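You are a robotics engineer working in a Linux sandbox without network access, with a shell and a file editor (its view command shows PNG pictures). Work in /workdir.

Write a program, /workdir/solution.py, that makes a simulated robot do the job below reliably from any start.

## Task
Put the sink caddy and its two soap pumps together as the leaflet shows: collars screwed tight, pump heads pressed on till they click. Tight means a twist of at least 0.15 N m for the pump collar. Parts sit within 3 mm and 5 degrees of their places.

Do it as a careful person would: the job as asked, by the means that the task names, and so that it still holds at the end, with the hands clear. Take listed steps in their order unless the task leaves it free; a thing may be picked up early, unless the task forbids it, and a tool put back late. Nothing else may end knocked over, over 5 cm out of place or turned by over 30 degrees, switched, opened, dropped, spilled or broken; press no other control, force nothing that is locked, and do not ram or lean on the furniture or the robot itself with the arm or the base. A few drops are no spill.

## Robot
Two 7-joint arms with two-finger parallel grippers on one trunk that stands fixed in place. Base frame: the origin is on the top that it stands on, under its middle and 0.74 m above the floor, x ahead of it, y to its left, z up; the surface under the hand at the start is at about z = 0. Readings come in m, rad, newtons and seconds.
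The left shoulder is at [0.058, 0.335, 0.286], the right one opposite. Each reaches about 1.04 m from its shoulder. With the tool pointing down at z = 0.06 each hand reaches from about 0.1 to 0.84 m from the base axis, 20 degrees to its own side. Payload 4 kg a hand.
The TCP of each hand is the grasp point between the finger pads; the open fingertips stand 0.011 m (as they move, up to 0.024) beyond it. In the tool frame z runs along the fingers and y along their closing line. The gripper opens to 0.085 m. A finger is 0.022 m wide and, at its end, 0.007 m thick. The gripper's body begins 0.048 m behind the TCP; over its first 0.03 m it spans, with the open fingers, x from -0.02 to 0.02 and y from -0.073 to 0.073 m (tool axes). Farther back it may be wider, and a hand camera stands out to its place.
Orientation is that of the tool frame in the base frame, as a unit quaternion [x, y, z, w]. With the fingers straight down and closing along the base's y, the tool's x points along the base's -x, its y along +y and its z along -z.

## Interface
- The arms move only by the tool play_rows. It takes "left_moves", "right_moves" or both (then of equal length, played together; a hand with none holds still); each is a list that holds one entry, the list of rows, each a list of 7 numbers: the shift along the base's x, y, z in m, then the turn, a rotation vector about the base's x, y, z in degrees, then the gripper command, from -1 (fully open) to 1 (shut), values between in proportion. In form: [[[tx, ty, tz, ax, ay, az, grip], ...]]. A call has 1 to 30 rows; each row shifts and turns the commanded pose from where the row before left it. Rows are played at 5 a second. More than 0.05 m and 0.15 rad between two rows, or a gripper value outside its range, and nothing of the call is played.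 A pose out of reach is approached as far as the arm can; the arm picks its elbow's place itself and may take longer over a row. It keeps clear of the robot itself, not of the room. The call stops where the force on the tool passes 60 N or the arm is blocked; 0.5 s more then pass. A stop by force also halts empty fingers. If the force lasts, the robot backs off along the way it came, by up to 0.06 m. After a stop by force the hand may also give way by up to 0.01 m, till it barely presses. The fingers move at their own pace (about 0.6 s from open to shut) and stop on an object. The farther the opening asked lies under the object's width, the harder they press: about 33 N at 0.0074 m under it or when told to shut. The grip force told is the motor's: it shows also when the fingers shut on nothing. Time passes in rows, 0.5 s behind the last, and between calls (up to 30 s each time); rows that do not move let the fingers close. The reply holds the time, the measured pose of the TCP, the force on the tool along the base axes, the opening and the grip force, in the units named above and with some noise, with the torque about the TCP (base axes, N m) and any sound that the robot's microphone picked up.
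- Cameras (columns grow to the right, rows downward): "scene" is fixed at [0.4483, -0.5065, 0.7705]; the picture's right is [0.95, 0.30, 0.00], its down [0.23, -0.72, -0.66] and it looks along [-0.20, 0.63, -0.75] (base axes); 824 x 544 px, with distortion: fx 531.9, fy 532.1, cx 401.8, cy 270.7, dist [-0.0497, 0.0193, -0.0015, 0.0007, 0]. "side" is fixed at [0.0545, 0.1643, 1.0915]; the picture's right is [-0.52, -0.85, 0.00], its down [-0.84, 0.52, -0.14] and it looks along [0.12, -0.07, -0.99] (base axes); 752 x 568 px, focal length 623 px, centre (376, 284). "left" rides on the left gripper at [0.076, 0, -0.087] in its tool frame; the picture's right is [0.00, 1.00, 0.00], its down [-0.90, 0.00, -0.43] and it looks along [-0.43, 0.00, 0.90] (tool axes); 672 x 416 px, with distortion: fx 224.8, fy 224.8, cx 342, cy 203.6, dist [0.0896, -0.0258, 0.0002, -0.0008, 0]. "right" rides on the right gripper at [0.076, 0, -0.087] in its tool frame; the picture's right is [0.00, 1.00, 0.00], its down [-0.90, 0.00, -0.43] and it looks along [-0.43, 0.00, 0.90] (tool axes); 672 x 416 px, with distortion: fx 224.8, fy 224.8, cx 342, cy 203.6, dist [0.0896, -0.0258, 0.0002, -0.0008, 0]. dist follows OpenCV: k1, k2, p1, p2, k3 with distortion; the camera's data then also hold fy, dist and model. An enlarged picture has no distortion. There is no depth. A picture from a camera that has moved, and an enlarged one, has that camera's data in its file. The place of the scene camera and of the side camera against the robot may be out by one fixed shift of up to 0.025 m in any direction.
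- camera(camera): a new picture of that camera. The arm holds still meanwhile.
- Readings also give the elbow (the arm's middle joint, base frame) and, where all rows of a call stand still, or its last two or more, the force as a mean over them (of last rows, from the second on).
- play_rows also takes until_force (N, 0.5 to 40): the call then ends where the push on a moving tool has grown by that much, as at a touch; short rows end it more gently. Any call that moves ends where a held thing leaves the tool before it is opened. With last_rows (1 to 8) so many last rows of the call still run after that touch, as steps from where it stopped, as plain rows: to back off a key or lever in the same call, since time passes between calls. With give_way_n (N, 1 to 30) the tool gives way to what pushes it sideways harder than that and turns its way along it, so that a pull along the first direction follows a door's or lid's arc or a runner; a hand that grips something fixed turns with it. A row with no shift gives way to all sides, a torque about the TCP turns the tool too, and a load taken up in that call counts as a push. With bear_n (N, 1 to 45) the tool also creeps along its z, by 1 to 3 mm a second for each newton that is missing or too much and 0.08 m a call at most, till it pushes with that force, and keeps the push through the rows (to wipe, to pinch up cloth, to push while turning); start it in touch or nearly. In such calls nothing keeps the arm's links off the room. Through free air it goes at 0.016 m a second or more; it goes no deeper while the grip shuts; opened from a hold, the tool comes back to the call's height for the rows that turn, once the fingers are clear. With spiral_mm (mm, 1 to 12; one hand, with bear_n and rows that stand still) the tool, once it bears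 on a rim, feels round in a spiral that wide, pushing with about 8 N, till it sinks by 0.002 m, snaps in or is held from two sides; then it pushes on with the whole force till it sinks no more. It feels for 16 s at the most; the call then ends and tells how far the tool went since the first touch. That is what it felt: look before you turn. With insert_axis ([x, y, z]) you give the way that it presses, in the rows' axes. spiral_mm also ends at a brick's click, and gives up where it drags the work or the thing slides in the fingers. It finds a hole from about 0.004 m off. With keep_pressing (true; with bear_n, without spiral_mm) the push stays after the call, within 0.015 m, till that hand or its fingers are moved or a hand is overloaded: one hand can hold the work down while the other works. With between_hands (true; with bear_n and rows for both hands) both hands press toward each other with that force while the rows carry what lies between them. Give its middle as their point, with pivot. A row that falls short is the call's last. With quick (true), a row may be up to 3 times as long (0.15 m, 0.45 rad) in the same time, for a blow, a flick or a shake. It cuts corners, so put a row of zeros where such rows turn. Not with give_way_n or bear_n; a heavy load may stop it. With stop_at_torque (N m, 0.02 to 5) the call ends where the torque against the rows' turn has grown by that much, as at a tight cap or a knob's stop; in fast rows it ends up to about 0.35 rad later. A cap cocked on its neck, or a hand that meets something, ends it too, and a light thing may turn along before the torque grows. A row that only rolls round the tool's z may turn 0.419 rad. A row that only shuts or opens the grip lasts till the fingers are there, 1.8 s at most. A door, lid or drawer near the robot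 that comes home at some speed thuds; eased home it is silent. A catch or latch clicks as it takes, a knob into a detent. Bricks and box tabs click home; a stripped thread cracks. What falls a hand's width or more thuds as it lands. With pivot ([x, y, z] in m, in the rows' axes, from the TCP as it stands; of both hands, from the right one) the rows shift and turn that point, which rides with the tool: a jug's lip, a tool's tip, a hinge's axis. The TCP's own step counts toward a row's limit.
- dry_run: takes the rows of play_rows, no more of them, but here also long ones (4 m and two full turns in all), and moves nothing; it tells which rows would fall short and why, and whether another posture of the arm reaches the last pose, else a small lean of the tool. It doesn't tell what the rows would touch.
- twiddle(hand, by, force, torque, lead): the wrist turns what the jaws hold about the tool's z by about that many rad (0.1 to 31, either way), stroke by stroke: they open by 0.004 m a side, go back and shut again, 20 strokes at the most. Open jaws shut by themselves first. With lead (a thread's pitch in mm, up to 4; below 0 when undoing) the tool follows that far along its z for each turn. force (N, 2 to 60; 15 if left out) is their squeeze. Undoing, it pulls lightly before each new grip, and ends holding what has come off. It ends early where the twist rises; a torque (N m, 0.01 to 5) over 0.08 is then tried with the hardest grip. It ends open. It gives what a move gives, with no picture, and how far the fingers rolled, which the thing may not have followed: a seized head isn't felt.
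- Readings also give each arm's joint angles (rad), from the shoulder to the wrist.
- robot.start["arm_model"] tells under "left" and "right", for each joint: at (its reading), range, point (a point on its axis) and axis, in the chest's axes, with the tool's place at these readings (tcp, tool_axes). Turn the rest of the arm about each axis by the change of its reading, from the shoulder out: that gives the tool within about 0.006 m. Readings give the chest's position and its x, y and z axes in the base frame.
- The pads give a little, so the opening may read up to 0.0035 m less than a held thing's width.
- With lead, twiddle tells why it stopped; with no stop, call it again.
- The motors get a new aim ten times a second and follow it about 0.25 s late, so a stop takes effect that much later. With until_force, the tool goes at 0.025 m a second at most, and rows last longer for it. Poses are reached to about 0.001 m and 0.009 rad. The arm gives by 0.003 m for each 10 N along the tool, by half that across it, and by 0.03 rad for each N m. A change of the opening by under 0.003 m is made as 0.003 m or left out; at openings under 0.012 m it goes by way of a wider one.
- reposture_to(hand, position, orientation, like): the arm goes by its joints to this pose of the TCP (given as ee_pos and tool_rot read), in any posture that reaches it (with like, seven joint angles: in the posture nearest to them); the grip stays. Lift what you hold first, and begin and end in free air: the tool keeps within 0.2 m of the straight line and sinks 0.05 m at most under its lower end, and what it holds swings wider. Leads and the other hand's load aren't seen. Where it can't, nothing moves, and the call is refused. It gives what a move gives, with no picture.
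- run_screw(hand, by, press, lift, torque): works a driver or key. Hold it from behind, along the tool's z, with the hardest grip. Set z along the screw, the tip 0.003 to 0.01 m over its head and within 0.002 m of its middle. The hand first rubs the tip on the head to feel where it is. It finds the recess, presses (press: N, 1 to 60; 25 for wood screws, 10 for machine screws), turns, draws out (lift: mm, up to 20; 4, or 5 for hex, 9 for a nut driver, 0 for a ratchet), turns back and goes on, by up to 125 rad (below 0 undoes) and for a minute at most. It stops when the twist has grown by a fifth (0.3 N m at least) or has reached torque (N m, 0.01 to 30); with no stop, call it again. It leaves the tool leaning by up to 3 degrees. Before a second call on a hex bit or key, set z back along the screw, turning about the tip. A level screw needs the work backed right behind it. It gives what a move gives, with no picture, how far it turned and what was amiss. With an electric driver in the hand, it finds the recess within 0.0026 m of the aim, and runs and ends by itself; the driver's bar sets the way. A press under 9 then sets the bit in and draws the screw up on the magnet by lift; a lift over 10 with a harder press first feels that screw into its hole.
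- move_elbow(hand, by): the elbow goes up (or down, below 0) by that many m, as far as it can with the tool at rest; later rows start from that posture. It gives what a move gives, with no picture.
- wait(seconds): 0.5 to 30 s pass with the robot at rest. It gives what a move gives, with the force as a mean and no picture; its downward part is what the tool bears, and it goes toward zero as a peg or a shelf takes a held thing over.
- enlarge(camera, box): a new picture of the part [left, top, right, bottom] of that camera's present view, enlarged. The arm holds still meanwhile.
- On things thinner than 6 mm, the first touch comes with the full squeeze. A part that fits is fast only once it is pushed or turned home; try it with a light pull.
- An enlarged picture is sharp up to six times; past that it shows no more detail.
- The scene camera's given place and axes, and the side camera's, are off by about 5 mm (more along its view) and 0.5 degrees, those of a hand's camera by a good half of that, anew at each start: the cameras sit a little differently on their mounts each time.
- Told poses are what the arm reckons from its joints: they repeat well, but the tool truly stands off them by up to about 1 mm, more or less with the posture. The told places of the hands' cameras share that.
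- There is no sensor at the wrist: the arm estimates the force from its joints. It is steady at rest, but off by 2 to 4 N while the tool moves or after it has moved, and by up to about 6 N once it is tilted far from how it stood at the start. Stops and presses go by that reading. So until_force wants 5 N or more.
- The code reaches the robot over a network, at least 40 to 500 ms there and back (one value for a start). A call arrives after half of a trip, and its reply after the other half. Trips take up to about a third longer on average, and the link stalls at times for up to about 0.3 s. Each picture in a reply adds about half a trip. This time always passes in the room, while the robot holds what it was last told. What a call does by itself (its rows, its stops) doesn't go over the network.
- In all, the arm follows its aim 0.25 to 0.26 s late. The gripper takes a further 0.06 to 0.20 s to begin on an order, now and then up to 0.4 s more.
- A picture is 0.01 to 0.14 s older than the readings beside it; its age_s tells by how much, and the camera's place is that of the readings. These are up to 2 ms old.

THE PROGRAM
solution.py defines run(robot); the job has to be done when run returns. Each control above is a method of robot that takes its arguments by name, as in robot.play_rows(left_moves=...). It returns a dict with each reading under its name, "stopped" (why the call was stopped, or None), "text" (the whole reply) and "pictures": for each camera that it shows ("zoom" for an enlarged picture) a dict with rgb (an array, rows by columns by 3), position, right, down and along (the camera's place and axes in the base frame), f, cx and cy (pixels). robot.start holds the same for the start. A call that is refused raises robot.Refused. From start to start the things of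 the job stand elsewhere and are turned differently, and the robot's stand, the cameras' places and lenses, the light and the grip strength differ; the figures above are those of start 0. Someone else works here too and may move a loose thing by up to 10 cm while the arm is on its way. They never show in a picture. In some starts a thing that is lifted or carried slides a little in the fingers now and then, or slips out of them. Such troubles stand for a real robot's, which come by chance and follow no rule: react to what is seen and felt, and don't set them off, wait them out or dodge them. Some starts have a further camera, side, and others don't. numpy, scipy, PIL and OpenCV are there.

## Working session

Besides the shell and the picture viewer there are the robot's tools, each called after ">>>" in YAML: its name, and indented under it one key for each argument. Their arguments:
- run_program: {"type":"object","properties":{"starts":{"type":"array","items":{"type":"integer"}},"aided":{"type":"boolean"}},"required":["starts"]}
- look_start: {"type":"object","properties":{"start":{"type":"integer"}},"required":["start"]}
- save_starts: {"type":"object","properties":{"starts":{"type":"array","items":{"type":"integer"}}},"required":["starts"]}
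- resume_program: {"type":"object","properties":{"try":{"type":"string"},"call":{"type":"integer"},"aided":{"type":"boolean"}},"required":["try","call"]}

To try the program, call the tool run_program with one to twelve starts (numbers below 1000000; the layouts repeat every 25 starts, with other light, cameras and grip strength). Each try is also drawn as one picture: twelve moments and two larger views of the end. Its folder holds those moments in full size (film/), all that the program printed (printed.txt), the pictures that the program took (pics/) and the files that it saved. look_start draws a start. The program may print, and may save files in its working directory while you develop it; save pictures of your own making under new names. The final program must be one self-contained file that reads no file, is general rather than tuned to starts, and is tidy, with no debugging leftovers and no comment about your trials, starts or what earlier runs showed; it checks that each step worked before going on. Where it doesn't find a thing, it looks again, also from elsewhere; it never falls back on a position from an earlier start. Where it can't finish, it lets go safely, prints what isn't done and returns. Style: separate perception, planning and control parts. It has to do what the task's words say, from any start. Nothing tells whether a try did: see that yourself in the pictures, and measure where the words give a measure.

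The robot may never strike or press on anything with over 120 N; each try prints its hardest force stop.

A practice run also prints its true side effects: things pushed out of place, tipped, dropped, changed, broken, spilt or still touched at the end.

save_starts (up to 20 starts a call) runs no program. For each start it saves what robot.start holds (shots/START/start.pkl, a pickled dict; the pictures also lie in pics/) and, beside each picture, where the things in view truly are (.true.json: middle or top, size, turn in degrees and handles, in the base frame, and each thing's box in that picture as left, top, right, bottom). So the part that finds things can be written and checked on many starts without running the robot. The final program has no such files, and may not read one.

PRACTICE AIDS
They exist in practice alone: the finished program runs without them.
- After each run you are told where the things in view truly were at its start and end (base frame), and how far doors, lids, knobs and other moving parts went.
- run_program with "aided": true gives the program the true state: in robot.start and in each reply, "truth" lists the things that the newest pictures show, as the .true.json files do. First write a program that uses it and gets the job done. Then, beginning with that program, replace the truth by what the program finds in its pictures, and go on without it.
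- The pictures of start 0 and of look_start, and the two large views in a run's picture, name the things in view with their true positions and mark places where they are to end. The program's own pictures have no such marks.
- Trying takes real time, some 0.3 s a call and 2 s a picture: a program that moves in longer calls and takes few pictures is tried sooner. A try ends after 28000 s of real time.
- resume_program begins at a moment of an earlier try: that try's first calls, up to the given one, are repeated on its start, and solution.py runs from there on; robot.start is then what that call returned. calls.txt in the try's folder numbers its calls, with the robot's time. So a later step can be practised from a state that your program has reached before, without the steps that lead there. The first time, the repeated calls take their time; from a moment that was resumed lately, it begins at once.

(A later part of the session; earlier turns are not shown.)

```bash
cd /workdir && cat src/50_eyes.py src/47_search.py src/30_world.py
```

```text
# ======================================================================================
# Perception: taking pictures and telling what they show
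# ======================================================================================

class Eyes:
    """Takes pictures with the hand cameras and marks where the robot itself is in the way."""

    def __init__(self, robot, arms, world):
        self.robot, self.arms, self.world = robot, arms, world
        pictures = robot.start["pictures"]
        self.lenses = {arm: Picture(pictures[arm.side]) for arm in arms}
        self.told_mounts = {arm: arm.pose.inverse() @ self.lenses[arm].camera for arm in arms}
        self.mounts = dict(self.told_mounts)
        self.tones = {arm: Scan(self.develop(pictures[arm.side], arm)).usual for arm in arms}
        self.calibrated = set()
        for name in sorted(set(pictures) - {arm.side for arm in arms}):
            world.room.add(Scan(self.develop(pictures[name])), exact=False)

    def calibrate(self, arm):
        """Finds how the camera really sits on the hand, from the pads of the open fingers."""
        pictures = [self.close(arm, arm.pose.apply(PAD_EDGES * [1, side, 1]), 0.012, masked=False) for side in (-1, 1)]
        belief = Belief(arm.pose, arm.pose @ Pose(self.mounts[arm].p), [0.003] * 3, [0.35] * 3)
        match = best_match(BRUSH, belief, pictures, tolerance=0.0007, outline=PadOutline)
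        if match.support > 0.65:
            self.mounts[arm] = match.pose.inverse() @ arm.pose @ self.mounts[arm]
            self.calibrated.add(arm)

    def robot_solids(self, viewer=None):
        """Corner points of convex solids that together cover the robot and what it holds."""
        balls = [(np.add(MAST[0], s * np.subtract(MAST[1], MAST[0])), MAST[2] + 0.01) for s in np.linspace(0, 1, 30)]
        solids = [solid.corners() for solid in TRUNK.solids]
        for arm in self.arms:
            shoulder, own = arm.kinematics.shoulder, arm is viewer
            balls += [(shoulder * [1, 1, s], LINK_RADIUS + 0.008) for s in np.linspace(0.1, 1, 8)] + [(shoulder, 0.08)]
            centres, radii, _ = Planner.body(arm, arm.joints[None], arm.opening, tool=arm.pose)
            balls += [(c, r + (0.001 if own else 0.008)) for c, r in zip(centres[0], radii)
                      if not own or r > 0.05 or (r < 0.021 and (c - arm.pose.p) @ arm.pose.R[:, 0] < 0.02)]
            if arm.held:
                solids += [(arm.carried.apply(hull)[:, None] + 0.002 * BALL).reshape(-1, 3) for hull in arm.held.shape.hulls]
        return solids + [centre + radius * BALL for centre, radius in balls]

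    def develop(self, data, arm=None, masked=True):
        """Makes a picture of a camera's data. A hand camera's axes tell the hand's turn finer than the arm does."""
        picture = Picture(data)
        if arm:
            arm.pose = Pose(arm.pose.p, picture.camera.R @ self.told_mounts[arm].R.T)
            picture.camera = arm.pose @ self.mounts[arm]
        if masked:
            picture.hidden = grown(picture.covered_by(self.robot_solids(arm)), 2)
        return picture

    def scan(self, arm):
        """A wide picture, sorted by colour, which also goes into the map of the room."""
        scan = Scan(self.develop(self.robot.camera(camera=arm.side)["pictures"][arm.side], arm), self.tones[arm])
        self.world.room.add(scan)
        return scan

    def where(self, arm, points, tool=None):
        """Pixels of points in the wide picture that the hand's camera would take from this tool pose."""
        return self.lenses[arm].project(points, (tool or arm.pose) @ self.mounts[arm])

    def close(self, arm, points, margin=0.01, masked=True):
        """An enlarged picture that takes in these points with a margin in metres, or None if out of view."""
        arm.steady()
        lens = self.lenses[arm]
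        pixels = self.where(arm, (np.reshape(points, (-1, 1, 3)) + margin * BALL).reshape(-1, 3))
        pixels = pixels[pixels[:, 0] > -9e3]
        if not len(pixels) or not lens.inside(pixels.mean(0), 4):
            return None
        low, high = np.maximum(pixels.min(0), 0), np.minimum(pixels.max(0), lens.size)
        half = lens.size / 2 * np.clip(((high - low) / lens.size).max(), 1 / 7, 1)
        middle = np.clip((low + high) / 2, half, lens.size - half)
        box = np.rint(np.r_[middle - half, middle + half]).astype(int).tolist()
        return self.develop(self.robot.enlarge(camera=arm.side, box=box)["pictures"]["zoom"], arm, masked)


class Inspector:
    """Tells from pictures what lies where, and keeps the world up to date."""

    SURE = 0.5
    SEEN = 0.3
    LEAN = {BARREL: 1.0, PLUNGER: 2.0, COLLAR: 1.0, HEAD: 1.0, BRUSH: 1.0}

    def __init__(self, eyes, world):
        self.eyes, self.world = eyes, world
        self.rejected, self.phantoms = [], []

    def begin_anew(self):
        """Gives all sightings a new chance, but those that were once believed and then given up."""
        self.rejected = list(self.phantoms)

    def give_up(self, part):
        """Stops believing that a part is where it was taken to be. What it sits in is doubted first."""
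        sighting = Sighting(part.shape, part.pose)
        if part.carrier and not any(sighting.is_like(phantom) for phantom in self.phantoms):
            self.world.lose(part.carriers[-1])
        else:
            self.world.detach(part)
        self.phantoms.append(sighting)

    def neighbours(self, point, besides=()):
        """The parts that may hide something at this point."""
        return [part for part in self.world.placed
                if part not in besides and np.linalg.norm(part.middle - point) < part.shape.extent + 0.12]

    def spots_in(self, picture, spacing):
        """Points of the table that a picture shows steeply enough."""
        steps = np.arange(-0.55, 0.55, spacing)
        spots = np.stack(np.meshgrid(steps, steps, [0]), -1).reshape(-1, 3) + picture.camera.p * [1, 1, 0]
        spots = spots[(unit(picture.camera.p - spots)[:, 2] > 0.6) & picture.inside(picture.project(spots))]
        return spots[self.world.room.at(grown(self.world.room.table, -2), spots)]

    def worth_a_look(self, sighting):
        refusals = sum(sighting.is_like(earlier) for earlier in self.rejected)
        return refusals < 2 and self.world.robot_distance(sighting.middle) > 0

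    def bear_out(self, arm, scan, sighting, in_view, rests=(), **leeway):
        """The exact pose of a sighted part if so much of it is in view and a closer look shows that it is one.

        A part that looks much the same from all sides is also tried in each of the `rests`, turned every way."""
        shape, others = sighting.shape, self.neighbours(sighting.middle)
        if not self.worth_a_look(sighting) or Outline(shape, sighting.pose, scan.picture, others).share_in_view < in_view:
            return None
        picture = self.eyes.close(arm, sighting.pose.apply(shape.corners), 0.03 if shape is HEAD else 0.02)
        if not picture:
            return None
        belief = Belief.resting(shape, sighting.pose, **leeway)
        match = best_match(shape, belief, [picture], others, max(0.0012, shape.extent / 40))
        for pose in rivals(shape, match.pose, rests) if shape in (HEAD, COLLAR, CUP) and match.support > 0.4 else ():
            rival = best_match(shape, Belief.resting(shape, pose, 0.005), [picture], others, 0.0016, tries=1)
            match = max(match, rival, key=lambda choice: choice.support)
        if (match.support > self.SURE and match.views[0][1].share_in_view > 0.9 * in_view
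                and (shape is not SPRING or shows_coils(picture, match.pose))):
            upended = shape is CUP and is_upended(picture, match.pose)
            return match.pose @ Pose(2 * shape.middle, FINGERS_DOWN) if upended else match.pose
        self.rejected.append(sighting)
        return None

    def look_into(self, arm, scan, part, seat, carrier):
        """Looks whether a lost part has dropped into a seat."""
        pose = self.bear_out(arm, scan, Sighting(part.shape, seat), 0.12, slack=0.002, lean=1.5, height=0.003)
        if pose:
            part.carrier = carrier
            self.world.move(part, pose)

    def identify(self, arm, scan, parts, fallen):
        """Gives like parts the poses that a wide picture suggests and a closer look bears out."""
        shape = self.world.with_riders(parts[0])
        rests = shape.rests if fallen else shape.rests[:1]
        spots = self.spots_in(scan.picture, 0.004 if shape.extent < 0.06 else 0.007)
        enough = len(self.rejected) + len(rests) + 2
        for sighting in sorted((s for rest in rests for s in sightings(scan, shape, rest, spots)), key=lambda s: -s.score):
            taken = any(part.distance(sighting.middle) < 0.004 for part in self.world.placed)
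            if parts and len(self.rejected) < enough and not taken:
                pose = self.bear_out(arm, scan, sighting, 0.6, rests, slack=max(0.005, shape.extent / 14))
                if pose:
                    self.world.move(parts.pop(), pose)

    def look_for(self, arm, scan, parts, fallen):
        """Looks in a wide picture for these parts, standing or also `fallen` over."""
        for shape in dict.fromkeys(part.shape for part in parts):
            self.identify(arm, scan, [part for part in parts if part.shape is shape], fallen)

    def measure(self, part, pictures, slack=0.003, height=0.001, least=SEEN):
        """Fits a part near where it is believed to be. Tells whether the last picture shows it there,
        and gives None if that picture cannot tell."""
        others = self.neighbours(part.middle, [part])
        if not pictures[-1] or Outline(part.shape, part.pose, pictures[-1], others).crisp.sum() < 15:
            return None
        belief = Belief.resting(part.shape, part.pose, slack, self.LEAN.get(part.shape, 0.2) if part.carrier else 0.2, height)
        match = best_match(part.shape, belief, [picture for picture in pictures if picture], others)
        if match.supports.get(pictures[-1], 0) < least + 0.15 and any(pictures[:-1]):
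            alone = best_match(part.shape, belief, pictures[-1:], others)
            match = alone if alone.support > match.supports.get(pictures[-1], 0) + 0.12 else match
        if match.supports.get(pictures[-1], 0) < least or part.shape is CUP and is_upended(pictures[-1], match.pose):
            return False
        self.world.move(part, match.pose)
        return True

    def measure_held(self, arm):
        """Finds how the held part sits between the fingers, where it may have slid."""
        picture = self.eyes.close(arm, arm.pose.apply(arm.load), 0.01, masked=False)
        shape, pose = arm.held.shape, arm.carried
        tip, y = fingertip(arm.span), arm.span / 2 - 0.0005
        pads = [Block((-0.011, y, tip - 0.04), (0.011, y + 0.02, tip)).hull() * [1, side, 1] for side in (-1, 1)]
        picture.hidden = picture.covered_by([arm.pose.apply(pad) for pad in pads])
        grip, sideways = arm.pose @ Pose(pad_centre(arm.span)), 0.0005 + 0.004 * abs(arm.pose.R[2, 0])
        swing = 3.0 if shape is HEAD else 0.5
        firm = best_match(shape, Belief(pose, grip, [0.0004, 0.0002, 0.0006], [0.2, 0.4, 0.5]), [picture], tries=1)
        slid = best_match(shape, Belief(pose, grip, [sideways, 0.0002, 0.0045], [0.2, 2.0, swing]), [picture])
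        match = slid if slid.support > firm.support + 0.05 else firm
        if match.support > self.SEEN:
            arm.in_hand = arm.pose.inverse() @ match.pose


# ======================================================================================
# Perception: finding parts on the table
# ======================================================================================

class Sighting:
    """A pose at which a part seems to lie, and how strong the evidence for that is."""

    def __init__(self, shape, pose, score=0.0):
        self.shape, self.pose, self.score = shape, pose, score

    @property
    def middle(self):
        return self.pose.apply(self.shape.middle)

    def is_like(self, other):
        return (self.shape.name == other.shape.name and np.linalg.norm(self.middle - other.middle) < 0.012
                and self.pose.R[:, 2] @ other.pose.R[:, 2] > 0.8)


def rivals(shape, pose, rests):
    """The poses in which a part may lie if it is at the same spot as in this one."""
    for rest in rests:
        for yaw in np.arange(12 if shape.repeats or abs(rest.R[2, 2]) < 0.99 else 1) * math.pi / 6:
            yield upright(pose.apply(shape.middle) * [1, 1, 0], yaw) @ rest


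def places_with_colour(scan, shape, rest, spots):
    """Rows (x, y, 0, heading, merit) for where the resting shape would show its colours amid bare table."""
    flesh = {colour: rest.apply(points) for colour, points in sorted(shape.flesh.items(), key=lambda item: item[0] == "wood")}
    for colour, points in flesh.items():
        inmost = min(points, key=lambda point: math.hypot(*point[:2]))
        pixels = 1 + int(math.hypot(*inmost[:2]) * scan.picture.focal[0] / (scan.picture.camera.p[2] - inmost[2]))
        spots = spots[scan.picture.lookup(grown(scan.shades[colour] > 0.4, pixels), scan.picture.project(spots + UP * inmost[2]))]
    footprint = rest.apply(shape.corners) * [1, 1, 0]
    around = np.array([footprint[np.argmax(footprint @ heading(a))] + 0.01 * heading(a) for a in np.arange(12) * math.pi / 6])
    repeats = shape.repeats if abs(rest.R[2, 2]) > 0.99 else 1
    count = math.ceil(2 * math.pi / repeats * np.linalg.norm(footprint, axis=1).max() / 0.008) if repeats else 1
    found = []
    for yaw in np.arange(count) * 2 * math.pi / (count * max(repeats, 1)):
        R, near, merit = turn(UP, yaw), spots, np.ones(len(spots))
        for colour, points in flesh.items():
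            for some, least in ((points[:3], 0.25), (points, 0.45)):
                share = scan.share(scan.shades[colour], near[:, None] + some @ R.T)
                near, merit, share = (x[share > least] for x in (near, merit, share))
            merit = np.minimum(merit, share)
        ring = near[:, None] + around @ R.T
        merit *= ramp(scan.share(scan.table, ring), 0.1, 0.6) * (1 - scan.share(scan.shades[next(iter(flesh))], ring))
        found.append(np.c_[near, np.full(len(near), yaw), merit][merit > 0.15])
    return np.concatenate(found)


def sightings(scan, shape, rest, spots):
    """Where a wide picture suggests that the shape lies in this resting pose, best first."""
    places = places_with_colour(scan, shape, rest, spots)
    R = turn(UP, places[:, 3]).reshape(-1, 3, 3)
    R, p = R @ rest.R, places[:, :3] + R @ rest.p
    merits, scores = places[:, 4], np.zeros(len(places))
    _, patches = np.unique(np.rint(places[:, :4] / [0.08, 0.08, 1, 1]), axis=0, return_inverse=True)
    for patch in sorted(set(patches), key=lambda k: -merits[patches == k].max())[:50]:
        rows = np.flatnonzero(patches == patch)
        pose = Pose(*(x[rows[merits[rows].argmax()]] for x in (p, R)))
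        lines = Outline(shape, pose, scan.picture)
        scores[rows] = edge_scores(scan.picture, lines, pose, R[rows], p[rows], 0.004) * np.sqrt(merits[rows])
    found = []
    while len(scores) and scores.max() > 0.15 and len(found) < 8:
        best = scores.argmax()
        found.append(Sighting(shape, Pose(p[best], R[best]), scores[best]))
        scores[np.linalg.norm(places[:, :2] - places[best, :2], axis=1) < shape.extent] = 0
    return found


# ======================================================================================
# What is known of the room
# ======================================================================================

class Part:
    """One thing, on the table or in its `carrier`. While it is not `known`, `pose` is where it last was."""

    def __init__(self, shape, pose=None, carrier=None):
        self.shape, self.carrier = shape, carrier
        self.pose, self.known = pose or Pose(), pose is not None

    @property
    def middle(self):
        return self.pose.apply(self.shape.middle)

    @property
    def top(self):
        return self.pose.apply(UP * self.shape.height)

    @property
    def corners(self):
        return self.pose.apply(self.shape.corners)

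    @property
    def carriers(self):
        """What it sits in, what that sits in, and so on down to the table."""
        return [self.carrier, *self.carrier.carriers] if self.carrier else []

    @property
    def exposed(self):
        """Its corners that stand out of its carriers."""
        corners = self.corners
        for carrier in self.carriers:
            corners = corners[carrier.distance(corners) > -0.001]
        return corners

    def distance(self, points):
        return self.shape.distance((points - self.pose.p) @ self.pose.R)


class World:
    """The parts, the robot's fixed body and a map of whatever else stands around."""

    def __init__(self, shoulders, room, parts=()):
        self.shoulders, self.room, self.parts = shoulders, room, list(parts)

    def of_shape(self, shape):
        return [part for part in self.parts if part.shape is shape]

    @property
    def placed(self):
        return [part for part in self.parts if part.known]

    def family(self, part):
        """A part and all that it carries."""
        return [part, *(rider for rider in self.parts if part in rider.carriers)]

    def move(self, part, pose):
        """Notes that a part, with all that it carries, is at this pose."""
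        change = pose @ part.pose.inverse()
        for member in self.family(part):
            member.pose, member.known = pose if member is part else change @ member.pose, True

    def lose(self, part):
        for member in self.family(part):
            member.known = False

    def detach(self, part):
        """Notes that a part has left its carrier for an unknown place."""
        part.carrier = None
        self.lose(part)

    def with_riders(self, part):
        """The shape of a part together with all that it carries."""
        members = [(member.shape, part.pose.inverse() @ member.pose) for member in self.family(part)]
        return Group(members, repeats=1) if len(members) > 1 else part.shape

    def robot_distance(self, points):
        distances = [TRUNK.distance(points), rod_distance(points, *MAST[:2]) - MAST[2]]
        for shoulder in self.shoulders:
            distances.append(rod_distance(points, shoulder * [1, 1, 0], shoulder) - LINK_RADIUS)
            distances.append(np.linalg.norm(points - shoulder, axis=-1) - 0.075)
        return np.minimum.reduce(distances)

    def part_distance(self, points, ignore=(), within=0.1):
        """Distance to the nearest part; exact where it is under `within`."""
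        nearest = np.full(points.shape[:-1], within)
        low = np.flatnonzero(points[..., 2] < 0.2 + within)
        flat, near_table = nearest.reshape(-1), points.reshape(-1, 3)[low]
        for part in self.placed:
            if part in ignore:
                continue
            offset = near_table - part.middle
            close = np.einsum("ij,ij->i", offset, offset) < (part.shape.extent + within) ** 2
            flat[low[close]] = np.minimum(flat[low[close]], part.distance(near_table[close]))
        return nearest

    def distance(self, points, ignore=()):
        """Distance to the nearest obstacle other than the table, less a margin for what is known roughly."""
        return np.minimum.reduce([self.part_distance(points, ignore), self.robot_distance(points) - 0.006,
                                  self.room.distance(points) - 0.004])
```

```bash
cd /workdir && tail -n +70 tmp/drops.txt | cut -d' ' -f3- | cut -c1-110
```

```text
571 868 TRUTH pump collar [0.12 0.045 0.149] 33
733 1056 PRINT Setback: not found again: collar.
733 1056 FAILED collar for the amber bottle
836 1289 DROP head [-0.0522 -0.1648 0.2158]
839 1291 TRUTH pump head [-0.062 -0.317 0.009] 83
908 1442 PRINT Setback: the head is not where it was.
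995 1582 DROP cup [0.1856 0.0944 0.0428]
998 1585 TRUTH brush cup [0.179 0.096 0.032] 0
1047 1658 PRINT All steps are done.

101 128 DROP amber bottle [0.3843 0.104 0.1354]
104 131 TRUTH amber soap bottle [0.483 0.119 0.026] 90
182 254 DROP green bottle [ 0.2833 -0.2799 0.1344]
185 257 TRUTH green soap bottle [ 0.254 -0.275 0.052] 0
319 516 PRINT Setback: the green bottle does not go in.
429 733 PRINT Setback: the green bottle does not go in.
438 750 PRINT Setback: the green bottle is not where it was.
438 750 FAILED green bottle
499 852 DROP spring [0.3342 0.2101 0.1377]
502 854 TRUTH pump spring [0.333 0.209 0.095] 0
641 1030 PRINT Setback: the plunger for the amber bottle does not go in.
739 1150 PRINT Setback: the plunger for the amber bottle does not go in.
837 1263 PRINT Setback: the plunger for the amber bottle does not go in.
937 1387 PRINT Setback: the plunger for the amber bottle does not go in.
1035 1510 PRINT Setback: the plunger for the amber bottle does not go in.
1035 1510 FAILED plunger for the amber bottle
1050 1532 DROP cup [0.2845 0.2816 0.1341]
1053 1535 TRUTH brush cup [0.146 0.252 0.024] 180
1155 1708 PRINT All steps are done.

132 171 DROP green bottle [0.0079 0.1153 0.1104]
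135 174 TRUTH green soap bottle [0.093 0.134 0.026] 90
193 271 DROP barrel [ 0.128 -0.1231 0.0512]
196 274 TRUTH pump barrel [ 0.128 -0.13 0.072] 0
356 512 DROP plunger [ 0.216 -0.0368 0.1498]
359 515 TRUTH pump plunger [ 0.067 -0.068 0.041] 0
551 857 DROP collar [0.2692 0.1058 0.1684]
554 860 TRUTH pump collar [0.362 0.226 0.114] 0
621 1018 PRINT Setback: the fingers met something beside the head.
641 1052 DROP head [-0.2323 -0.0846 0.3099]
644 1054 TRUTH pump head [-0.143 0.043 0.012] 180
657 1085 PRINT Setback: the head is not where it was.
762 1214 PRINT Setback: the head for the amber bottle does not go in.
767 1227 PRINT Setback: the head is not where it was.
767 1227 FAILED head for the amber bottle
954 1569 DROP brush [0.2882 0.3105 0.1325]
957 1572 TRUTH pot brush [0.247 0.237 0.021] 91
991 1627 PRINT Setback: the brush is not where it was.
1127 1785 PRINT Setback: not found again: brush.
1127 1785 FAILED brush
1131 1799 PRINT All steps are done.

134 194 DROP barrel [ 0.3308 -0.6778 0.0511]
137 196 TRUTH pump barrel [ 0.284 -0.674 0.072] 0
310 460 DROP plunger [ 0.2599 -0.5447 0.1302]
313 463 TRUTH pump plunger [ 0.257 -0.545 0.135] 0
374 541 DROP collar [ 0.2604 -0.543 0.2074]
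377 544 TRUTH pump collar [ 0.031 -0.421 0.015] 0
621 1054 DROP head [ 0.2927 -0.6632 0.2026]
624 1056 TRUTH pump head [ 0.259 -0.559 0.161] 1
629 1063 PRINT Setback: no hand can get at the head for the green bottle.
629 1063 FAILED head for the green bottle
644 1099 DROP cup [ 0.3439 -0.4922 0.1358]
647 1102 TRUTH brush cup [ 0.338 -0.412 0.026] 90
738 1252 DROP brush [ 0.3351 -0.5446 0.0629]
741 1254 TRUTH pot brush [ 0.332 -0.54 0.053] 0
752 1276 PRINT All steps are done.

198 239 DROP barrel [-0.0124 -0.6339 0.1573]
201 241 TRUTH pump barrel [ 0.255 -0.511 0.072] 0
255 319 DROP spring [ 0.0344 -0.795 0.111 ]
258 321 TRUTH pump spring [ 0.013 -1.196 -0.734] 90
357 460 PRINT Setback: no hand can get at the spring for the green bottle.
357 460 FAILED spring for the green bottle
373 489 DROP plunger [ 0.1763 -0.4818 0.0809]
376 492 TRUTH pump plunger [ 0.173 -0.483 0.041] 0
419 541 PRINT Setback: the plunger for the amber bottle is not in its seat.
502 642 PRINT Setback: not found again: plunger.
502 642 FAILED plunger for the amber bottle
576 757 PRINT All steps are done.

166 245 DROP barrel [ 0.2652 -0.4626 0.0823]
169 248 TRUTH pump barrel [ 0.231 -0.462 0.072] 0
235 344 DROP barrel [ 0.1662 -0.0944 0.1172]
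238 347 TRUTH pump barrel [ 0.159 -0.091 0.072] 0
370 548 DROP plunger [ 0.1575 -0.0917 0.13 ]
373 551 TRUTH pump plunger [0.156 0.061 0.135] 0
488 799 DROP collar [ 0.157 -0.0922 0.219 ]
491 801 TRUTH pump collar [ 0.159 -0.091 0.123] 0
562 1003 DROP head [ 0.4973 -0.4713 0.1348]
565 1006 TRUTH pump head [ 0.503 -0.47 0.012] 0
636 1123 DROP head [ 0.1554 -0.0912 0.168 ]
639 1126 TRUTH pump head [0.141 0.061 0.161] 1
648 1135 PRINT Setback: no hand can get at the head for the green bottle.
648 1135 FAILED head for the green bottle
716 1251 PRINT All steps are done.

213 299 DROP barrel [0.1225 0.0007 0.1196]
216 302 TRUTH pump barrel [ 0.216 -0.441 0.072] 0
241 347 DROP barrel [ 0.2152 -0.4389 0.0493]
244 350 TRUTH pump barrel [ 0.217 -0.441 0.072] 0
397 576 DROP plunger [ 0.1688 -0.4301 0.0294]
400 578 TRUTH pump plunger [ 0.117 -0.014 0.135] 0
557 874 DROP collar [ 0.4156 -0.5589 0.1356]
560 877 TRUTH pump collar [ 0.416 -0.556 0.015] 0
680 1166 DROP head [ 0.084 -0.0246 0.2202]
683 1168 TRUTH pump head [-0.044 -0.403 0.009] 83
890 1562 DROP brush [ 0.1578 -0.074 0.1348]
893 1565 TRUTH pot brush [ 0.286 -0.026 0.021] 91
958 1677 PRINT All steps are done.

190 272 DROP barrel [ 0.3551 -0.7577 0.0828]
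193 275 TRUTH pump barrel [ 0.268 -0.597 0.072] 0
249 357 DROP spring [ 0.1493 -0.8581 0.0594]
252 360 TRUTH pump spring [ 0.151 -0.853 0.006] 90
448 652 DROP collar [ 0.2677 -0.5984 0.2068]
451 654 TRUTH pump collar [ 0.078 -0.556 0.017] 90
592 943 DROP collar [ 0.2283 -0.4481 0.1689]
595 946 TRUTH pump collar [ 0.229 -0.448 0.123] 0
709 1189 DROP head [ 0.2257 -0.449 0.169 ]
712 1192 TRUTH pump head [ 0.18 -0.465 0.024] 39
872 1458 PRINT Setback: not found again: head.
872 1458 FAILED head for the green bottle
919 1543 DROP brush [ 0.1717 -0.2614 0.1348]
922 1546 TRUTH pot brush [ 0.233 -0.341 0.021] 91
995 1692 PRINT All steps are done.

162 204 DROP barrel [0.26 0.0378 0.1344]
165 207 TRUTH pump barrel [0.224 0.023 0.072] 0
276 370 PRINT Setback: the spring is not where it was.
308 398 PRINT Setback: no hand can get at the spring for the green bottle.
308 398 FAILED spring for the green bottle
322 422 DROP plunger [ 0.1542 -0.0199 0.109 ]
325 424 TRUTH pump plunger [ 0.184 -0.072 0.012] 108
401 513 DROP collar [ 0.287 -0.1207 0.1674]
404 516 TRUTH pump collar [ 0.334 -0.798 -0.723] 90
607 836 DROP head [ 0.3288 -0.2155 0.183 ]
610 838 TRUTH pump head [ 0.418 -0.153 0.012] 180
713 994 DROP brush [ 0.412 -0.0847 0.1027]
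716 996 TRUTH pot brush [ 0.431 -0.079 0.07 ] 102
857 1140 PRINT Setback: not found again: brush.
857 1140 FAILED brush
860 1155 PRINT All steps are done.
```

```bash
cd /workdir && cat src/73_handling.py
```

```text
# ======================================================================================
# Control: taking, fitting and leaving parts
# ======================================================================================

class Blocked(Trouble):
    """The held part would not go into its seat."""


class Handling:
    """The robot's skills, each guided by sight and checked by touch."""

    PECKS = (0.0, 0.0, 0.0015, -0.0015, 0.003, -0.003)
    TIGHT = 0.25
    THREAD_LEAD = 3

    def __init__(self, world, planner, eyes, inspector):
        self.world, self.planner, self.eyes, self.inspector = world, planner, eyes, inspector
        self.parked, self.dock = set(), None

    # ---- getting about ----

    def travel(self, arm, goal):
        self.parked.discard(arm)
        route = self.planner.route(arm, goal)
        try:
            if route is None:
                raise OutOfReach(f"the {arm.side} arm has no free way there")
            arm.follow(route, goal)
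        except OutOfReach:
            self.planner.refuse(arm, goal)
            raise

    def park(self, arm):
        for pose in () if arm in self.parked else self.planner.parking(arm):
            with contextlib.suppress(OutOfReach):
                self.travel(arm, pose)
                self.parked.add(arm)
                return

    def enter(self, dock):
        """Brings the hand over a dock, with the other arm out of its way."""
        self.park(self.planner.other(dock.arm))
        self.planner.working = dock.arm
        self.travel(dock.arm, dock.hover)
        self.dock = dock

    def rise_to(self, height):
        """Draws the hand out along its dock's way, slowly while it is close to the seat."""
        dock, arm = self.dock, self.dock.arm
        straight = dock.above(min(height, dock.depth)).p[2] - arm.pose.p[2]
        if straight > 0.001:
            arm.move(arm.pose.raised(straight), step=0.012)
        if height > dock.depth:
            arm.move(dock.above(height))

    def withdraw(self):
        """Brings the hand back to free air from the dock that it is at."""
        if self.dock:
            if not self.dock.arm.held and self.dock.arm.squeeze == 1:
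                self.dock.arm.set_opening(self.dock.width + RELEASE_PLAY)
            self.rise_to(self.dock.rise)
            self.dock = None

    # ---- aiming ----

    def clear_view(self, part):
        """The height over the dock from which the camera sees the part's top past the fingertips."""
        tips = self.dock.tool.apply(pad_centre(self.dock.width))[2] - 0.008
        return min(part.corners[:, 2].max() - tips + 0.012 + 0.85 * self.dock.width, self.dock.rise)

    def sight(self, part, earlier=(), **leeway):
        """Measures a part from a close picture and any earlier ones, and gives them all."""
        arm = self.dock.arm
        pictures = [*earlier, self.eyes.close(arm, part.exposed)]
        if self.inspector.measure(part, pictures, 0.0015 if any(earlier) else 0.003, **leeway) is False:
            self.planner.refuse(arm, self.dock.hover)
            self.inspector.give_up(part)
            raise Trouble(f"the {part.shape.name} is not where it was")
        return pictures

    def reach_for(self, part, dock, opening):
        """Lowers the open hand around a part."""
        arm = dock.arm
        arm.set_opening(opening)
        self.enter(dock)
        pictures = self.sight(part)
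        dock.follow(part.pose)
        arm.move(dock.above(self.clear_view(part)))
        self.sight(part, pictures, least=0.42)
        dock.follow(part.pose)
        over = max(part.corners[:, 2].max() - dock.tool.apply(pad_centre(dock.width))[2] + 0.016, 0.01)
        arm.settle(dock.above(over))
        if arm.feel(dock.above(min(over, dock.depth)), dock.tool, force=8, step=0.005):
            self.planner.refuse(arm, dock.tool)
            raise Trouble(f"the fingers met something beside the {part.shape.name}")

    def grip(self, part):
        dock, arm = self.dock, self.dock.arm
        arm.set_opening(0)
        if abs(arm.opening - dock.width) > 0.004:
            self.planner.refuse(arm, dock.tool)
            raise Trouble(f"the fingers did not close on the {part.shape.name}")
        arm.held, arm.in_hand = part, dock.in_hand.shifted((dock.tool.p - arm.pose.p) @ arm.pose.R * [1, 0, 1])
        arm.span, arm.sounds = dock.width, ""
        part.known, part.carrier = False, None

    def release(self, pose, carrier=None):
        part = self.dock.arm.let_go()
        part.carrier = carrier
        self.world.move(part, pose)
        self.dock.arm.set_opening(self.dock.width + RELEASE_PLAY)
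        return part

    # ---- taking and leaving ----

    def take(self, part, dock):
        self.reach_for(part, dock, dock.width + FINGER_PLAY)
        self.grip(part)
        self.withdraw()

    def push(self, part, dock, way):
        """Pushes a part along the table with shut fingers. It may roll, so it has to be looked for afterwards."""
        self.reach_for(part, dock, PUSHING_OPENING)
        dock.arm.feel(dock.tool.shifted(way), force=8, step=0.005)
        part.pose, dock.tool = part.pose.shifted(dock.arm.pose.p - dock.tool.p), dock.arm.pose
        self.world.lose(part)
        self.withdraw()

    def bring(self, arm, berth):
        """Carries the held part over a berth; tells whether the arm can leave it there."""
        docks = self.planner.puts(arm, arm.in_hand, arm.span, berth)
        if docks:
            self.enter(docks[0])
        return bool(docks)

    def check_hold(self, pose):
        """Aims the held part at a pose, as it sits in the fingers now. A spring's coils would mislead the fit."""
        arm = self.dock.arm
        if arm.held.shape is not SPRING:
            self.inspector.measure_held(arm)
        self.dock.reseat(pose, arm.in_hand)

    def set_down(self, arm, berths):
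        """Leaves the held part on the table, at the first of the berths that the arm can reach."""
        berth = next((berth for berth in berths if self.bring(arm, berth)), None)
        if not berth:
            raise Trouble(f"there is no room to put the {arm.held.shape.name} down")
        self.check_hold(berth.pose)
        arm.move(self.dock.above(0.02), step=0.02)
        arm.feel(self.dock.above(-0.003 if berth.shape is SPRING else -0.008))
        self.release(berth.pose)
        self.withdraw()

    def aim_at(self, step):
        """Measures the step's guide from beside the held part and from right over it."""
        dock, arm, guide = self.dock, self.dock.arm, step.guide.part
        aside = dock.hover.shifted(-0.035 * heading(math.atan2(*(dock.tool.R @ [0.076, 0, -0.1])[1::-1])))
        self.rise_to(dock.rise)
        if guide.shape is not CADDY and np.isfinite(self.planner.strain(arm, [aside], arm.opening, arm.load)[0]):
            arm.move(aside)
        pictures = {part: self.sight(part) for part in dict.fromkeys([step.carrier, guide])}
        dock.reseat(step.seat, arm.in_hand)
        arm.move(dock.above(step.depth + 0.045))
        for part, earlier in pictures.items():
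            self.sight(part, earlier)
        self.check_hold(step.seat)

    def fit(self, arm, step):
        """Puts the held part into its seat, trying a little to either side where it catches."""
        if not self.bring(arm, step.berth):
            raise Blocked(f"the {step.name} cannot be fitted as it is held")
        way_in = {SPRING: self.drop_in, COLLAR: self.slip_over, HEAD: self.press_on}.get(step.shape, self.slide_in)
        for peck in self.PECKS:
            self.aim_at(step)
            self.dock.reseat(step.seat.shifted(peck * np.cross(UP, arm.pose.R[:, 1])), arm.in_hand)
            if way_in(step):
                pose = upright(arm.carried.p, self.dock.pose.yaw)
                step.part = self.release(step.home if step.shape in (SPRING, HEAD, CUP) else pose, step.carrier)
                return
        self.planner.refuse(arm, self.dock.tool)
        raise Blocked(f"the {step.name} does not go in")

    def lower(self, start, end, **touch):
        """Feels down between two heights over the seat, and gives the height at which the part has stopped."""
        dock, arm = self.dock, self.dock.arm
        if start:
            arm.settle(dock.above(start))
        arm.feel(arm.pose.raised(dock.above(end).p[2] - arm.pose.p[2]), **touch)
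        return arm.carried.p[2] - dock.pose.p[2]

    def slide_in(self, step):
        """For a part that goes in until it stands, or until the hand has no room to follow it."""
        end = 0.0 if step.sinks else -0.01
        left = self.lower(step.depth + 0.006, end, step=0.003)
        if left < -0.009 and step.shape is PLUNGER:
            for spring in self.world.family(step.carrier)[1:]:
                self.world.detach(spring)
            raise Blocked(f"there is no spring under the {step.name}")
        if left > 0.005 and step.guide.shape is CADDY:
            self.dock.arm.wiggle_in()
            left = self.lower(None, end, step=0.003)
        return left < 0.005

    def drop_in(self, step):
        """For the spring, which is let go once it is well inside the barrel; any touch means that it is not."""
        dock, arm = self.dock, self.dock.arm
        arm.settle(dock.above(step.depth + 0.014))
        return not arm.feel(dock.tool, force=5, step=0.002)

    def slip_over(self, step):
        """For the collar: over the plunger's rod first, and then onto the bottle's neck."""
        dock, arm = self.dock, self.dock.arm
        if self.lower(step.depth + 0.006, 0.018, step=0.003) > 0.021:
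            return False
        dock.reseat(Pose([*step.carrier.top[:2], dock.pose.p[2]], dock.pose.R), arm.in_hand)
        return self.lower(0.012, -0.006, step=0.002) < 0.0035

    def press_on(self, step):
        """For the head, which goes onto the rod and is pressed till it clicks."""
        if self.lower(step.depth + 0.006, 0.0, step=0.002) > 0.0105:
            return False
        self.press_home()
        return True

    def press_home(self):
        arm = self.dock.arm
        for force in (12, 18, 26):
            if "snap" not in arm.sounds:
                arm.feel(arm.pose.raised(-0.016), force=force, step=0.001)

    # ---- finishing ----

    def confirm(self, step):
        """Looks, while drawing back, whether a part sits in its seat. A spring is out of sight there."""
        part, seen = step.part, None
        for height in () if part.shape is SPRING else (self.clear_view(part), self.dock.rise):
            self.rise_to(height)
            seen = self.inspector.measure(part, [self.eyes.close(self.dock.arm, part.exposed)], 0.002, height=0.003)
            if seen:
                break
        self.withdraw()
        if seen is False:
            self.world.detach(part)
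        if seen is False or not step.holds(part):
            step.part = None
            raise Trouble(f"the {step.name} is not in its seat")

    def straighten(self, step):
        """Takes hold of a head where it sits, turns its spout to the front and presses it home."""
        head = step.part
        dock, _ = self.planner.best_pick(head, step.berth)
        if not dock:
            raise Trouble(f"no hand can get at the {step.name}")
        self.reach_for(head, dock, HEAD.width + FINGER_PLAY)
        self.grip(head)
        arm = dock.arm
        dock.reseat(Pose(dock.pose.p, turn(UP, step.home.yaw - dock.pose.yaw) @ dock.pose.R), arm.in_hand)
        arm.settle(dock.tool)
        if dock.pose.p[2] > step.home.p[2] + 0.002:
            self.press_home()
        self.release(step.home, step.carrier)

    def screw(self, step):
        """Turns a collar, stroke by stroke, until it is tight."""
        collar = step.part
        dock, stroke = min((self.planner.stroke(arm, collar, SCREWING_OPENING) for arm in self.planner.arms),
                           key=lambda choice: choice[0].cost + 0.3 * (choice[0].arm is not self.planner.working))
        if not np.isfinite(dock.cost):
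            raise Trouble(f"no hand can turn the {step.name}")
        arm = dock.arm
        self.reach_for(collar, dock, SCREWING_OPENING)
        start = Pose([*dock.tool.p[:2], step.carrier.top[2] + fingertip(COLLAR.width)], dock.tool.R)
        turned = 0.0
        while turned < 10 * math.pi:
            rolled, stopped = arm.twist(stroke, self.TIGHT, self.THREAD_LEAD)
            turned += rolled
            if stopped:
                break
            arm.roll(-rolled)
            arm.settle(start)
        self.dock.tool = arm.pose
        if not stopped or "torque" not in stopped:
            raise Trouble(f"the {step.name} does not get tight: {stopped}")
        self.world.move(collar, collar.pose.raised(step.home.p[2] - collar.pose.p[2]))
```

```bash
cd /workdir && cat src/70_control.py; cat src/62_leaflet.py
```

```text
# ======================================================================================
# Control: one arm
# ======================================================================================

class OutOfReach(Trouble):
    """The arm did not get to where it was sent."""


class Slipped(Trouble):
    """The held part left the fingers."""


class Arm:
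    """Drives one arm and keeps track of its readings and of what it holds."""

    FELL_SHORT = "it fell short of its aim"

    def __init__(self, robot, side):
        self.robot, self.side = robot, side
        self.kinematics = Kinematics(robot.start, side)
        self.held = self.in_hand = self.span = None
        self.squeeze, self.sounds, self.swaying = -1.0, "", False
        self.read(robot.start)

    def read(self, reply):
        reading = {key[len(self.side) + 1:]: value for key, value in reply.items() if key.startswith(self.side)}
        self.pose = Pose(reading["ee_pos"], Rotation.from_quat(reading["tool_rot"]).as_matrix())
        self.joints, self.opening = np.array(reading["joint angles"]), reading["gripper_width"]
        self.sounds += "".join(line for line in reply["text"].splitlines() if line.startswith("heard"))
        if self.held and self.opening < self.span - 0.005:
            name = self.let_go().shape.name
            raise Slipped(f"the {name} slipped out of the {self.side} hand")
        return reply

    @property
    def carried(self):
        """The pose of the held part."""
        return self.pose @ self.in_hand

    @property
    def load(self):
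        """The corners of the held part in the tool frame."""
        return self.in_hand.apply(self.held.shape.corners) if self.held else None

    def let_go(self):
        """Notes that the part is no longer held, and where it was last."""
        part, self.held = self.held, None
        part.pose = self.carried
        return part

    def rows_through(self, poses, step):
        rows, last = [], self.pose
        for pose in poses:
            shift, spin = last.step_to(pose)
            count = max(1, math.ceil(max(np.linalg.norm(shift) / step, np.linalg.norm(spin) / min(0.14, 8 * step))))
            rows += [[*(shift / count).tolist(), *np.degrees(spin / count).tolist(), self.squeeze]] * count
            last = pose
        return rows

    def play(self, rows, **options):
        """Plays rows and tells why they did not get to their end, if they did not."""
        for first in range(0, len(rows), 30):
            batch, aim = rows[first:first + 30], self.pose
            for row in batch:
                aim = Pose(aim.p + row[:3], Rotation.from_rotvec(row[3:6], degrees=True).as_matrix() @ aim.R)
            self.swaying = np.abs(np.array(batch)[-2:, :6]).max() > 1e-6
            reply = self.read(self.robot.play_rows(**{self.side + "_moves": [batch]}, **options))
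            shift, spin = self.pose.step_to(aim)
            if reply["stopped"] or np.linalg.norm(shift) > 0.006 or np.linalg.norm(spin) > 0.05:
                return reply["stopped"] or self.FELL_SHORT
        return None

    def move(self, *poses, step=0.03):
        """Straight moves through free air."""
        stopped = self.play(self.rows_through(poses, step))
        if stopped == self.FELL_SHORT and math.dist(self.pose.p, poses[-1].p) < 0.02:
            stopped = self.play(self.rows_through(poses[-1:], step))
        if stopped:
            raise OutOfReach(f"the {self.side} arm was stopped: {stopped}")

    def settle(self, goal):
        """A straight move that is then put right, to end exactly at the goal."""
        for _ in range(3):
            shift, spin = self.pose.step_to(goal)
            if np.linalg.norm(shift) > 0.0003 or np.linalg.norm(spin) > 0.004:
                self.move(goal, goal, goal, step=0.02)

    def steady(self):
        """Lets the arm come to rest; a move's last reading is taken a little before that."""
        if self.swaying:
            self.rest(0.5)

    def follow(self, corners, goal):
        """Follows a path that is straight in the joints between its corners.

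        Rows lead only the tool, so a stretch on which the elbow would stray is gone by the joints."""
        ends = [a + (b - a) * (k + 1) / count for a, b in zip(corners, corners[1:])
                for count in [1 + int(abs(b[0] - a[0]) / 1.3)] for k in range(count)]
        for end in ends:
            path = np.linspace(self.joints, end, 40)
            p, R, _, _ = self.kinematics.forward(path)
            last = goal if end is ends[-1] else Pose(p[-1], R[-1])
            if self.kinematics.drift(path) < 0.35 or not self.reposture(last, end):
                spin = Rotation.from_matrix(R[1:] @ R[:-1].transpose(0, 2, 1)).magnitude()
                effort = np.r_[0, np.cumsum(np.maximum(np.linalg.norm(np.diff(p, axis=0), axis=1) / 0.04, spin / 0.13))]
                shares = np.interp(np.linspace(0, effort[-1], math.ceil(effort[-1]) + 2)[1:], effort, np.linspace(0, 1, 40))
                p, R, _, _ = self.kinematics.forward(path[0] + shares[:, None] * (end - path[0]))
                self.move(*(Pose(*pose) for pose in zip(p[:-1], R[:-1])), last, step=0.048)

    def reposture(self, goal, joints):
        """Goes to a pose by the joints; tells whether the robot took that on."""
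        try:
            reply = self.robot.reposture_to(hand=self.side, position=goal.p.tolist(), like=joints.tolist(),
                                            orientation=Rotation.from_matrix(goal.R).as_quat().tolist())
        except self.robot.Refused:
            return False
        self.swaying = True
        if self.read(reply)["stopped"] or np.linalg.norm(self.pose.p - goal.p) > 0.012:
            raise OutOfReach(f"the {self.side} arm was stopped on its way: {reply['stopped']}")
        return True

    def feel(self, *poses, force=6.0, step=0.0025):
        """Moves until the tool touches something; tells whether it did."""
        return self.play(self.rows_through(poses, step), until_force=force) is not None

    def wiggle_in(self):
        """Bears down on a rim and feels round for the way in."""
        self.play([[0, 0, 0, 0, 0, 0, self.squeeze]] * 2, bear_n=8, spiral_mm=3, insert_axis=[0, 0, -1])

    def roll(self, angle):
        """Turns the hand about its own axis."""
        count = 1 + int(abs(angle) / 0.4)
        stopped = self.play([[0, 0, 0, *np.degrees(self.pose.R[:, 2] * angle / count).tolist(), self.squeeze]] * count)
        if stopped:
            raise OutOfReach(f"the {self.side} hand could not turn: {stopped}")

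    def twist(self, angle, torque, lead):
        """Turns what is between the fingers and ends open. Gives how far they rolled and why they stopped."""
        reply = self.read(self.robot.twiddle(hand=self.side, by=angle, force=15, torque=torque, lead=lead))
        self.squeeze = self.command_for(self.opening)
        return reply["fingers rolled"], reply["stopped"]

    @staticmethod
    def command_for(opening):
        return float(np.clip(1 - 2 * opening / WIDEST_OPENING, -1, 1))

    def set_opening(self, opening):
        if self.squeeze != self.command_for(opening):
            self.squeeze = self.command_for(opening)
            self.play([[0, 0, 0, 0, 0, 0, self.squeeze]])

    def rest(self, seconds):
        self.swaying = False
        self.read(self.robot.wait(seconds=seconds))


# ======================================================================================
# Planning: the leaflet and where to build it
# ======================================================================================

SCREWING_OPENING = 0.05


def kit():
    """All that belongs to the job, the larger things first; where any of it is, is not known yet."""
    stand = Part(STAND)
    riders = [Part(shape, carrier=stand) for shape, _ in STAND_SEATS]
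    for rider, (_, seat) in zip(riders, STAND_SEATS):
        rider.pose = seat
    loose = (AMBER_BOTTLE, GREEN_BOTTLE, BRUSH, CUP, HEAD, HEAD, COLLAR, COLLAR, SPRING, SPRING)
    return [Part(CADDY), stand, *riders, *map(Part, loose)]


class Step:
    """A part that goes `depth` down into or over the top of its `guide`, an earlier step's part, `along` the
    guide's length. Once let go, or screwed down, it `sinks` some more."""

    def __init__(self, shape, guide=None, depth=0.0, along=0.0, sinks=0.0):
        self.shape, self.guide, self.depth, self.along, self.sinks = shape, guide, depth, along, sinks
        self.part, self.done = None, False

    @property
    def below(self):
        """The steps that this one stands on, from the caddy up."""
        return [*self.guide.below, self.guide] if self.guide else []

    @property
    def name(self):
        bottle = [step.shape.name for step in self.below if step.along]
        return " for the ".join([self.shape.name, *bottle])

    @property
    def seat(self):
        """The pose at which the part is let go. The spouts point to the caddy's front."""
        guide, yaw = self.guide.part, self.below[0].part.pose.yaw
        if self.shape is HEAD:
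            yaw += wrap(self.below[1].part.pose.yaw - yaw, math.pi / 2) / 2 - math.pi / 2
        return upright(guide.pose.apply([self.along, 0, guide.shape.height]) - UP * self.depth, yaw)

    @property
    def berth(self):
        return Berth(self.shape, self.seat, self.depth + 0.008)

    @property
    def carrier(self):
        return self.below[1].part if self.shape is COLLAR else self.guide.part

    @property
    def home(self):
        """The pose at which the part ends."""
        return self.seat.raised(-self.sinks)

    def holds(self, part):
        """Whether a part sits in the seat, though it may still have to be screwed or pressed down."""
        offset = part.middle - self.home.apply(self.shape.middle)
        proud = 0.016 if self.shape in (COLLAR, HEAD) else 0.004
        return math.hypot(*offset[:2]) < 0.006 and offset[2] < proud and part.pose.lean < 0.3

    @property
    def is_home(self):
        askew = self.shape is HEAD and abs(wrap(self.part.pose.yaw - self.home.yaw)) > math.radians(2.5)
        return self.part.middle[2] - self.home.apply(self.shape.middle)[2] < 0.004 and not askew


def leaflet(caddy):
    """The steps in the leaflet's order: amber on the left, green on the right, seen from the front."""
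    base = Step(CADDY)
    base.part = caddy
    bottles = [Step(AMBER_BOTTLE, base, 0.028, along=-POCKET), Step(GREEN_BOTTLE, base, 0.028, along=POCKET)]
    barrels = [Step(BARREL, bottle, 0.094) for bottle in bottles]
    springs = [Step(SPRING, barrel, 0.011, sinks=0.032) for barrel in barrels]
    plungers = [Step(PLUNGER, barrel, 0.017) for barrel in barrels]
    collars = [Step(COLLAR, plunger, 0.053, sinks=0.01) for plunger in plungers]
    heads = [Step(HEAD, plunger, 0.014) for plunger in plungers]
    cup = Step(CUP, base, 0.014, sinks=0.014)
    return [*bottles, *barrels, *springs, *plungers, *collars, *heads, cup, Step(BRUSH, cup, 0.046)]


class Site:
    """Judges places for the caddy by how well the arms could do every step there."""

    GOOD = 3.0

    def __init__(self, planner):
        self.planner, self.arms, self.world = planner, planner.arms, planner.world
        self.caddy, = self.world.of_shape(CADDY)

    def rehearsal(self, pose, bystanders):
        """Each step for a caddy at this pose, with a planner for a world in which the steps before it are done."""
        caddy = Part(CADDY, pose)
        planner = Planner(World(self.world.shoulders, self.world.room, [caddy, *bystanders]), self.arms)
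        planner.aside = self.planner.aside
        for step in leaflet(caddy):
            yield step, planner
            step.part = Part(step.shape, step.home)
            planner.world.parts.append(step.part)

    def cost(self, pose):
        """The cost of the most awkward step, with a share of that of all steps."""
        costs = [0.0]
        for step, planner in self.rehearsal(pose, self.world.of_shape(STAND)):
            if step.along:
                collar = Part(COLLAR, pose @ Pose((step.along, 0, 0.109)))
                costs.append(min(planner.stroke(arm, collar, SCREWING_OPENING)[0].cost for arm in self.arms))
            if max(costs) == np.inf:
                break
            costs.append(np.inf)
            for pitch in PITCHES[:5]:
                holds = [grasp(step.shape, step.shape.holds[0], pitch, side).inverse()
                         for side in (0, math.pi)[:1 + (step.shape is HEAD)]]
                if costs[-1] > 0.8 + 1.2 * abs(pitch):
                    puts = [dock for arm in self.arms for hold in holds
                            for dock in planner.puts(arm, hold, step.shape.width, step.berth)]
                    costs[-1] = min([costs[-1], *(dock.cost for dock in puts)])
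        return max(costs) + 0.2 * np.mean(costs)

    def clearances(self):
        """Moves (part, pick, berth) for loose parts that no hand could take any more once it is their turn."""
        bystanders = [part for part in self.world.parts if part is not self.caddy]
        for step, planner in self.rehearsal(self.caddy.pose, bystanders):
            for part in self.world.of_shape(step.shape):
                if not part.carrier and self.caddy.distance(part.middle) < 0.3 and not planner.picks(part):
                    pick, stop = planner.detour(part, step.berth, self.planner.picks(part))
                    if pick:
                        yield part, pick, stop

    def as_it_stands(self):
        """The cost of building where the caddy is, and its pose with the better of its long sides as the front."""
        return min(((self.cost(pose), pose) for pose in (self.caddy.pose, self.caddy.pose.spun(math.pi))), key=lambda x: x[0])

    def open_places(self):
        """Free poses for the caddy, the more promising first: roomy, well within reach and not far away."""
        room = self.world.room
        below = self.world.distance(room.ground + UP * 0.015, (self.caddy,)) * grown(room.hull, -3)
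        above = np.minimum(room.distance(room.ground + UP * 0.21), self.world.robot_distance(room.ground + UP * 0.25))
        reach = np.min([np.abs(np.linalg.norm((room.ground - s)[..., :2], axis=-1) - 0.42) for s in self.world.shoulders], 0)
        ease = ramp(above, 0.06, 0.16) * ramp(reach, 0.22, 0.12)
        spots = room.ground[::2, ::2][below[::2, ::2] > 0.05]
        places = []
        for yaw in np.arange(12) * math.pi / 12:
            clearance = room.at(below, spots[:, None] + upright(0 * UP, yaw).apply(CADDY.corners)).min(1)
            merit = (room.at(ease, spots + POCKET * heading(yaw)) * room.at(ease, spots - POCKET * heading(yaw))
                     + 12 * np.minimum(clearance, 0.045) - 0.4 * np.linalg.norm(spots - self.caddy.pose.p, axis=1))
            places.append(np.c_[spots, np.full(len(spots), yaw), merit][clearance > 0.015])
        places = np.concatenate(places)
        while len(places):
            best = places[places[:, 4].argmax()]
            yield upright(best[:3], best[3])
            places = places[np.linalg.norm(places[:, :3] - best[:3], axis=1) + 0.1 * np.abs(wrap(places[:, 3] - best[3], math.pi)) > 0.05]

    def elsewhere(self, limit):
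        """A pick and a free berth for the caddy that costs less than the limit, or (None, None)."""
        picks = self.planner.picks(self.caddy)
        best = (None, None)
        for pose in itertools.islice(self.open_places(), 20 * bool(picks)):
            berth = Berth(CADDY, pose)
            pick, _ = self.planner.best_pick(self.caddy, berth, picks)
            cost = min(self.cost(pose.spun(a)) for a in (0, math.pi)) if pick else np.inf
            if cost < limit:
                best, limit = (pick, berth), cost
            if limit < self.GOOD:
                break
        return best
```

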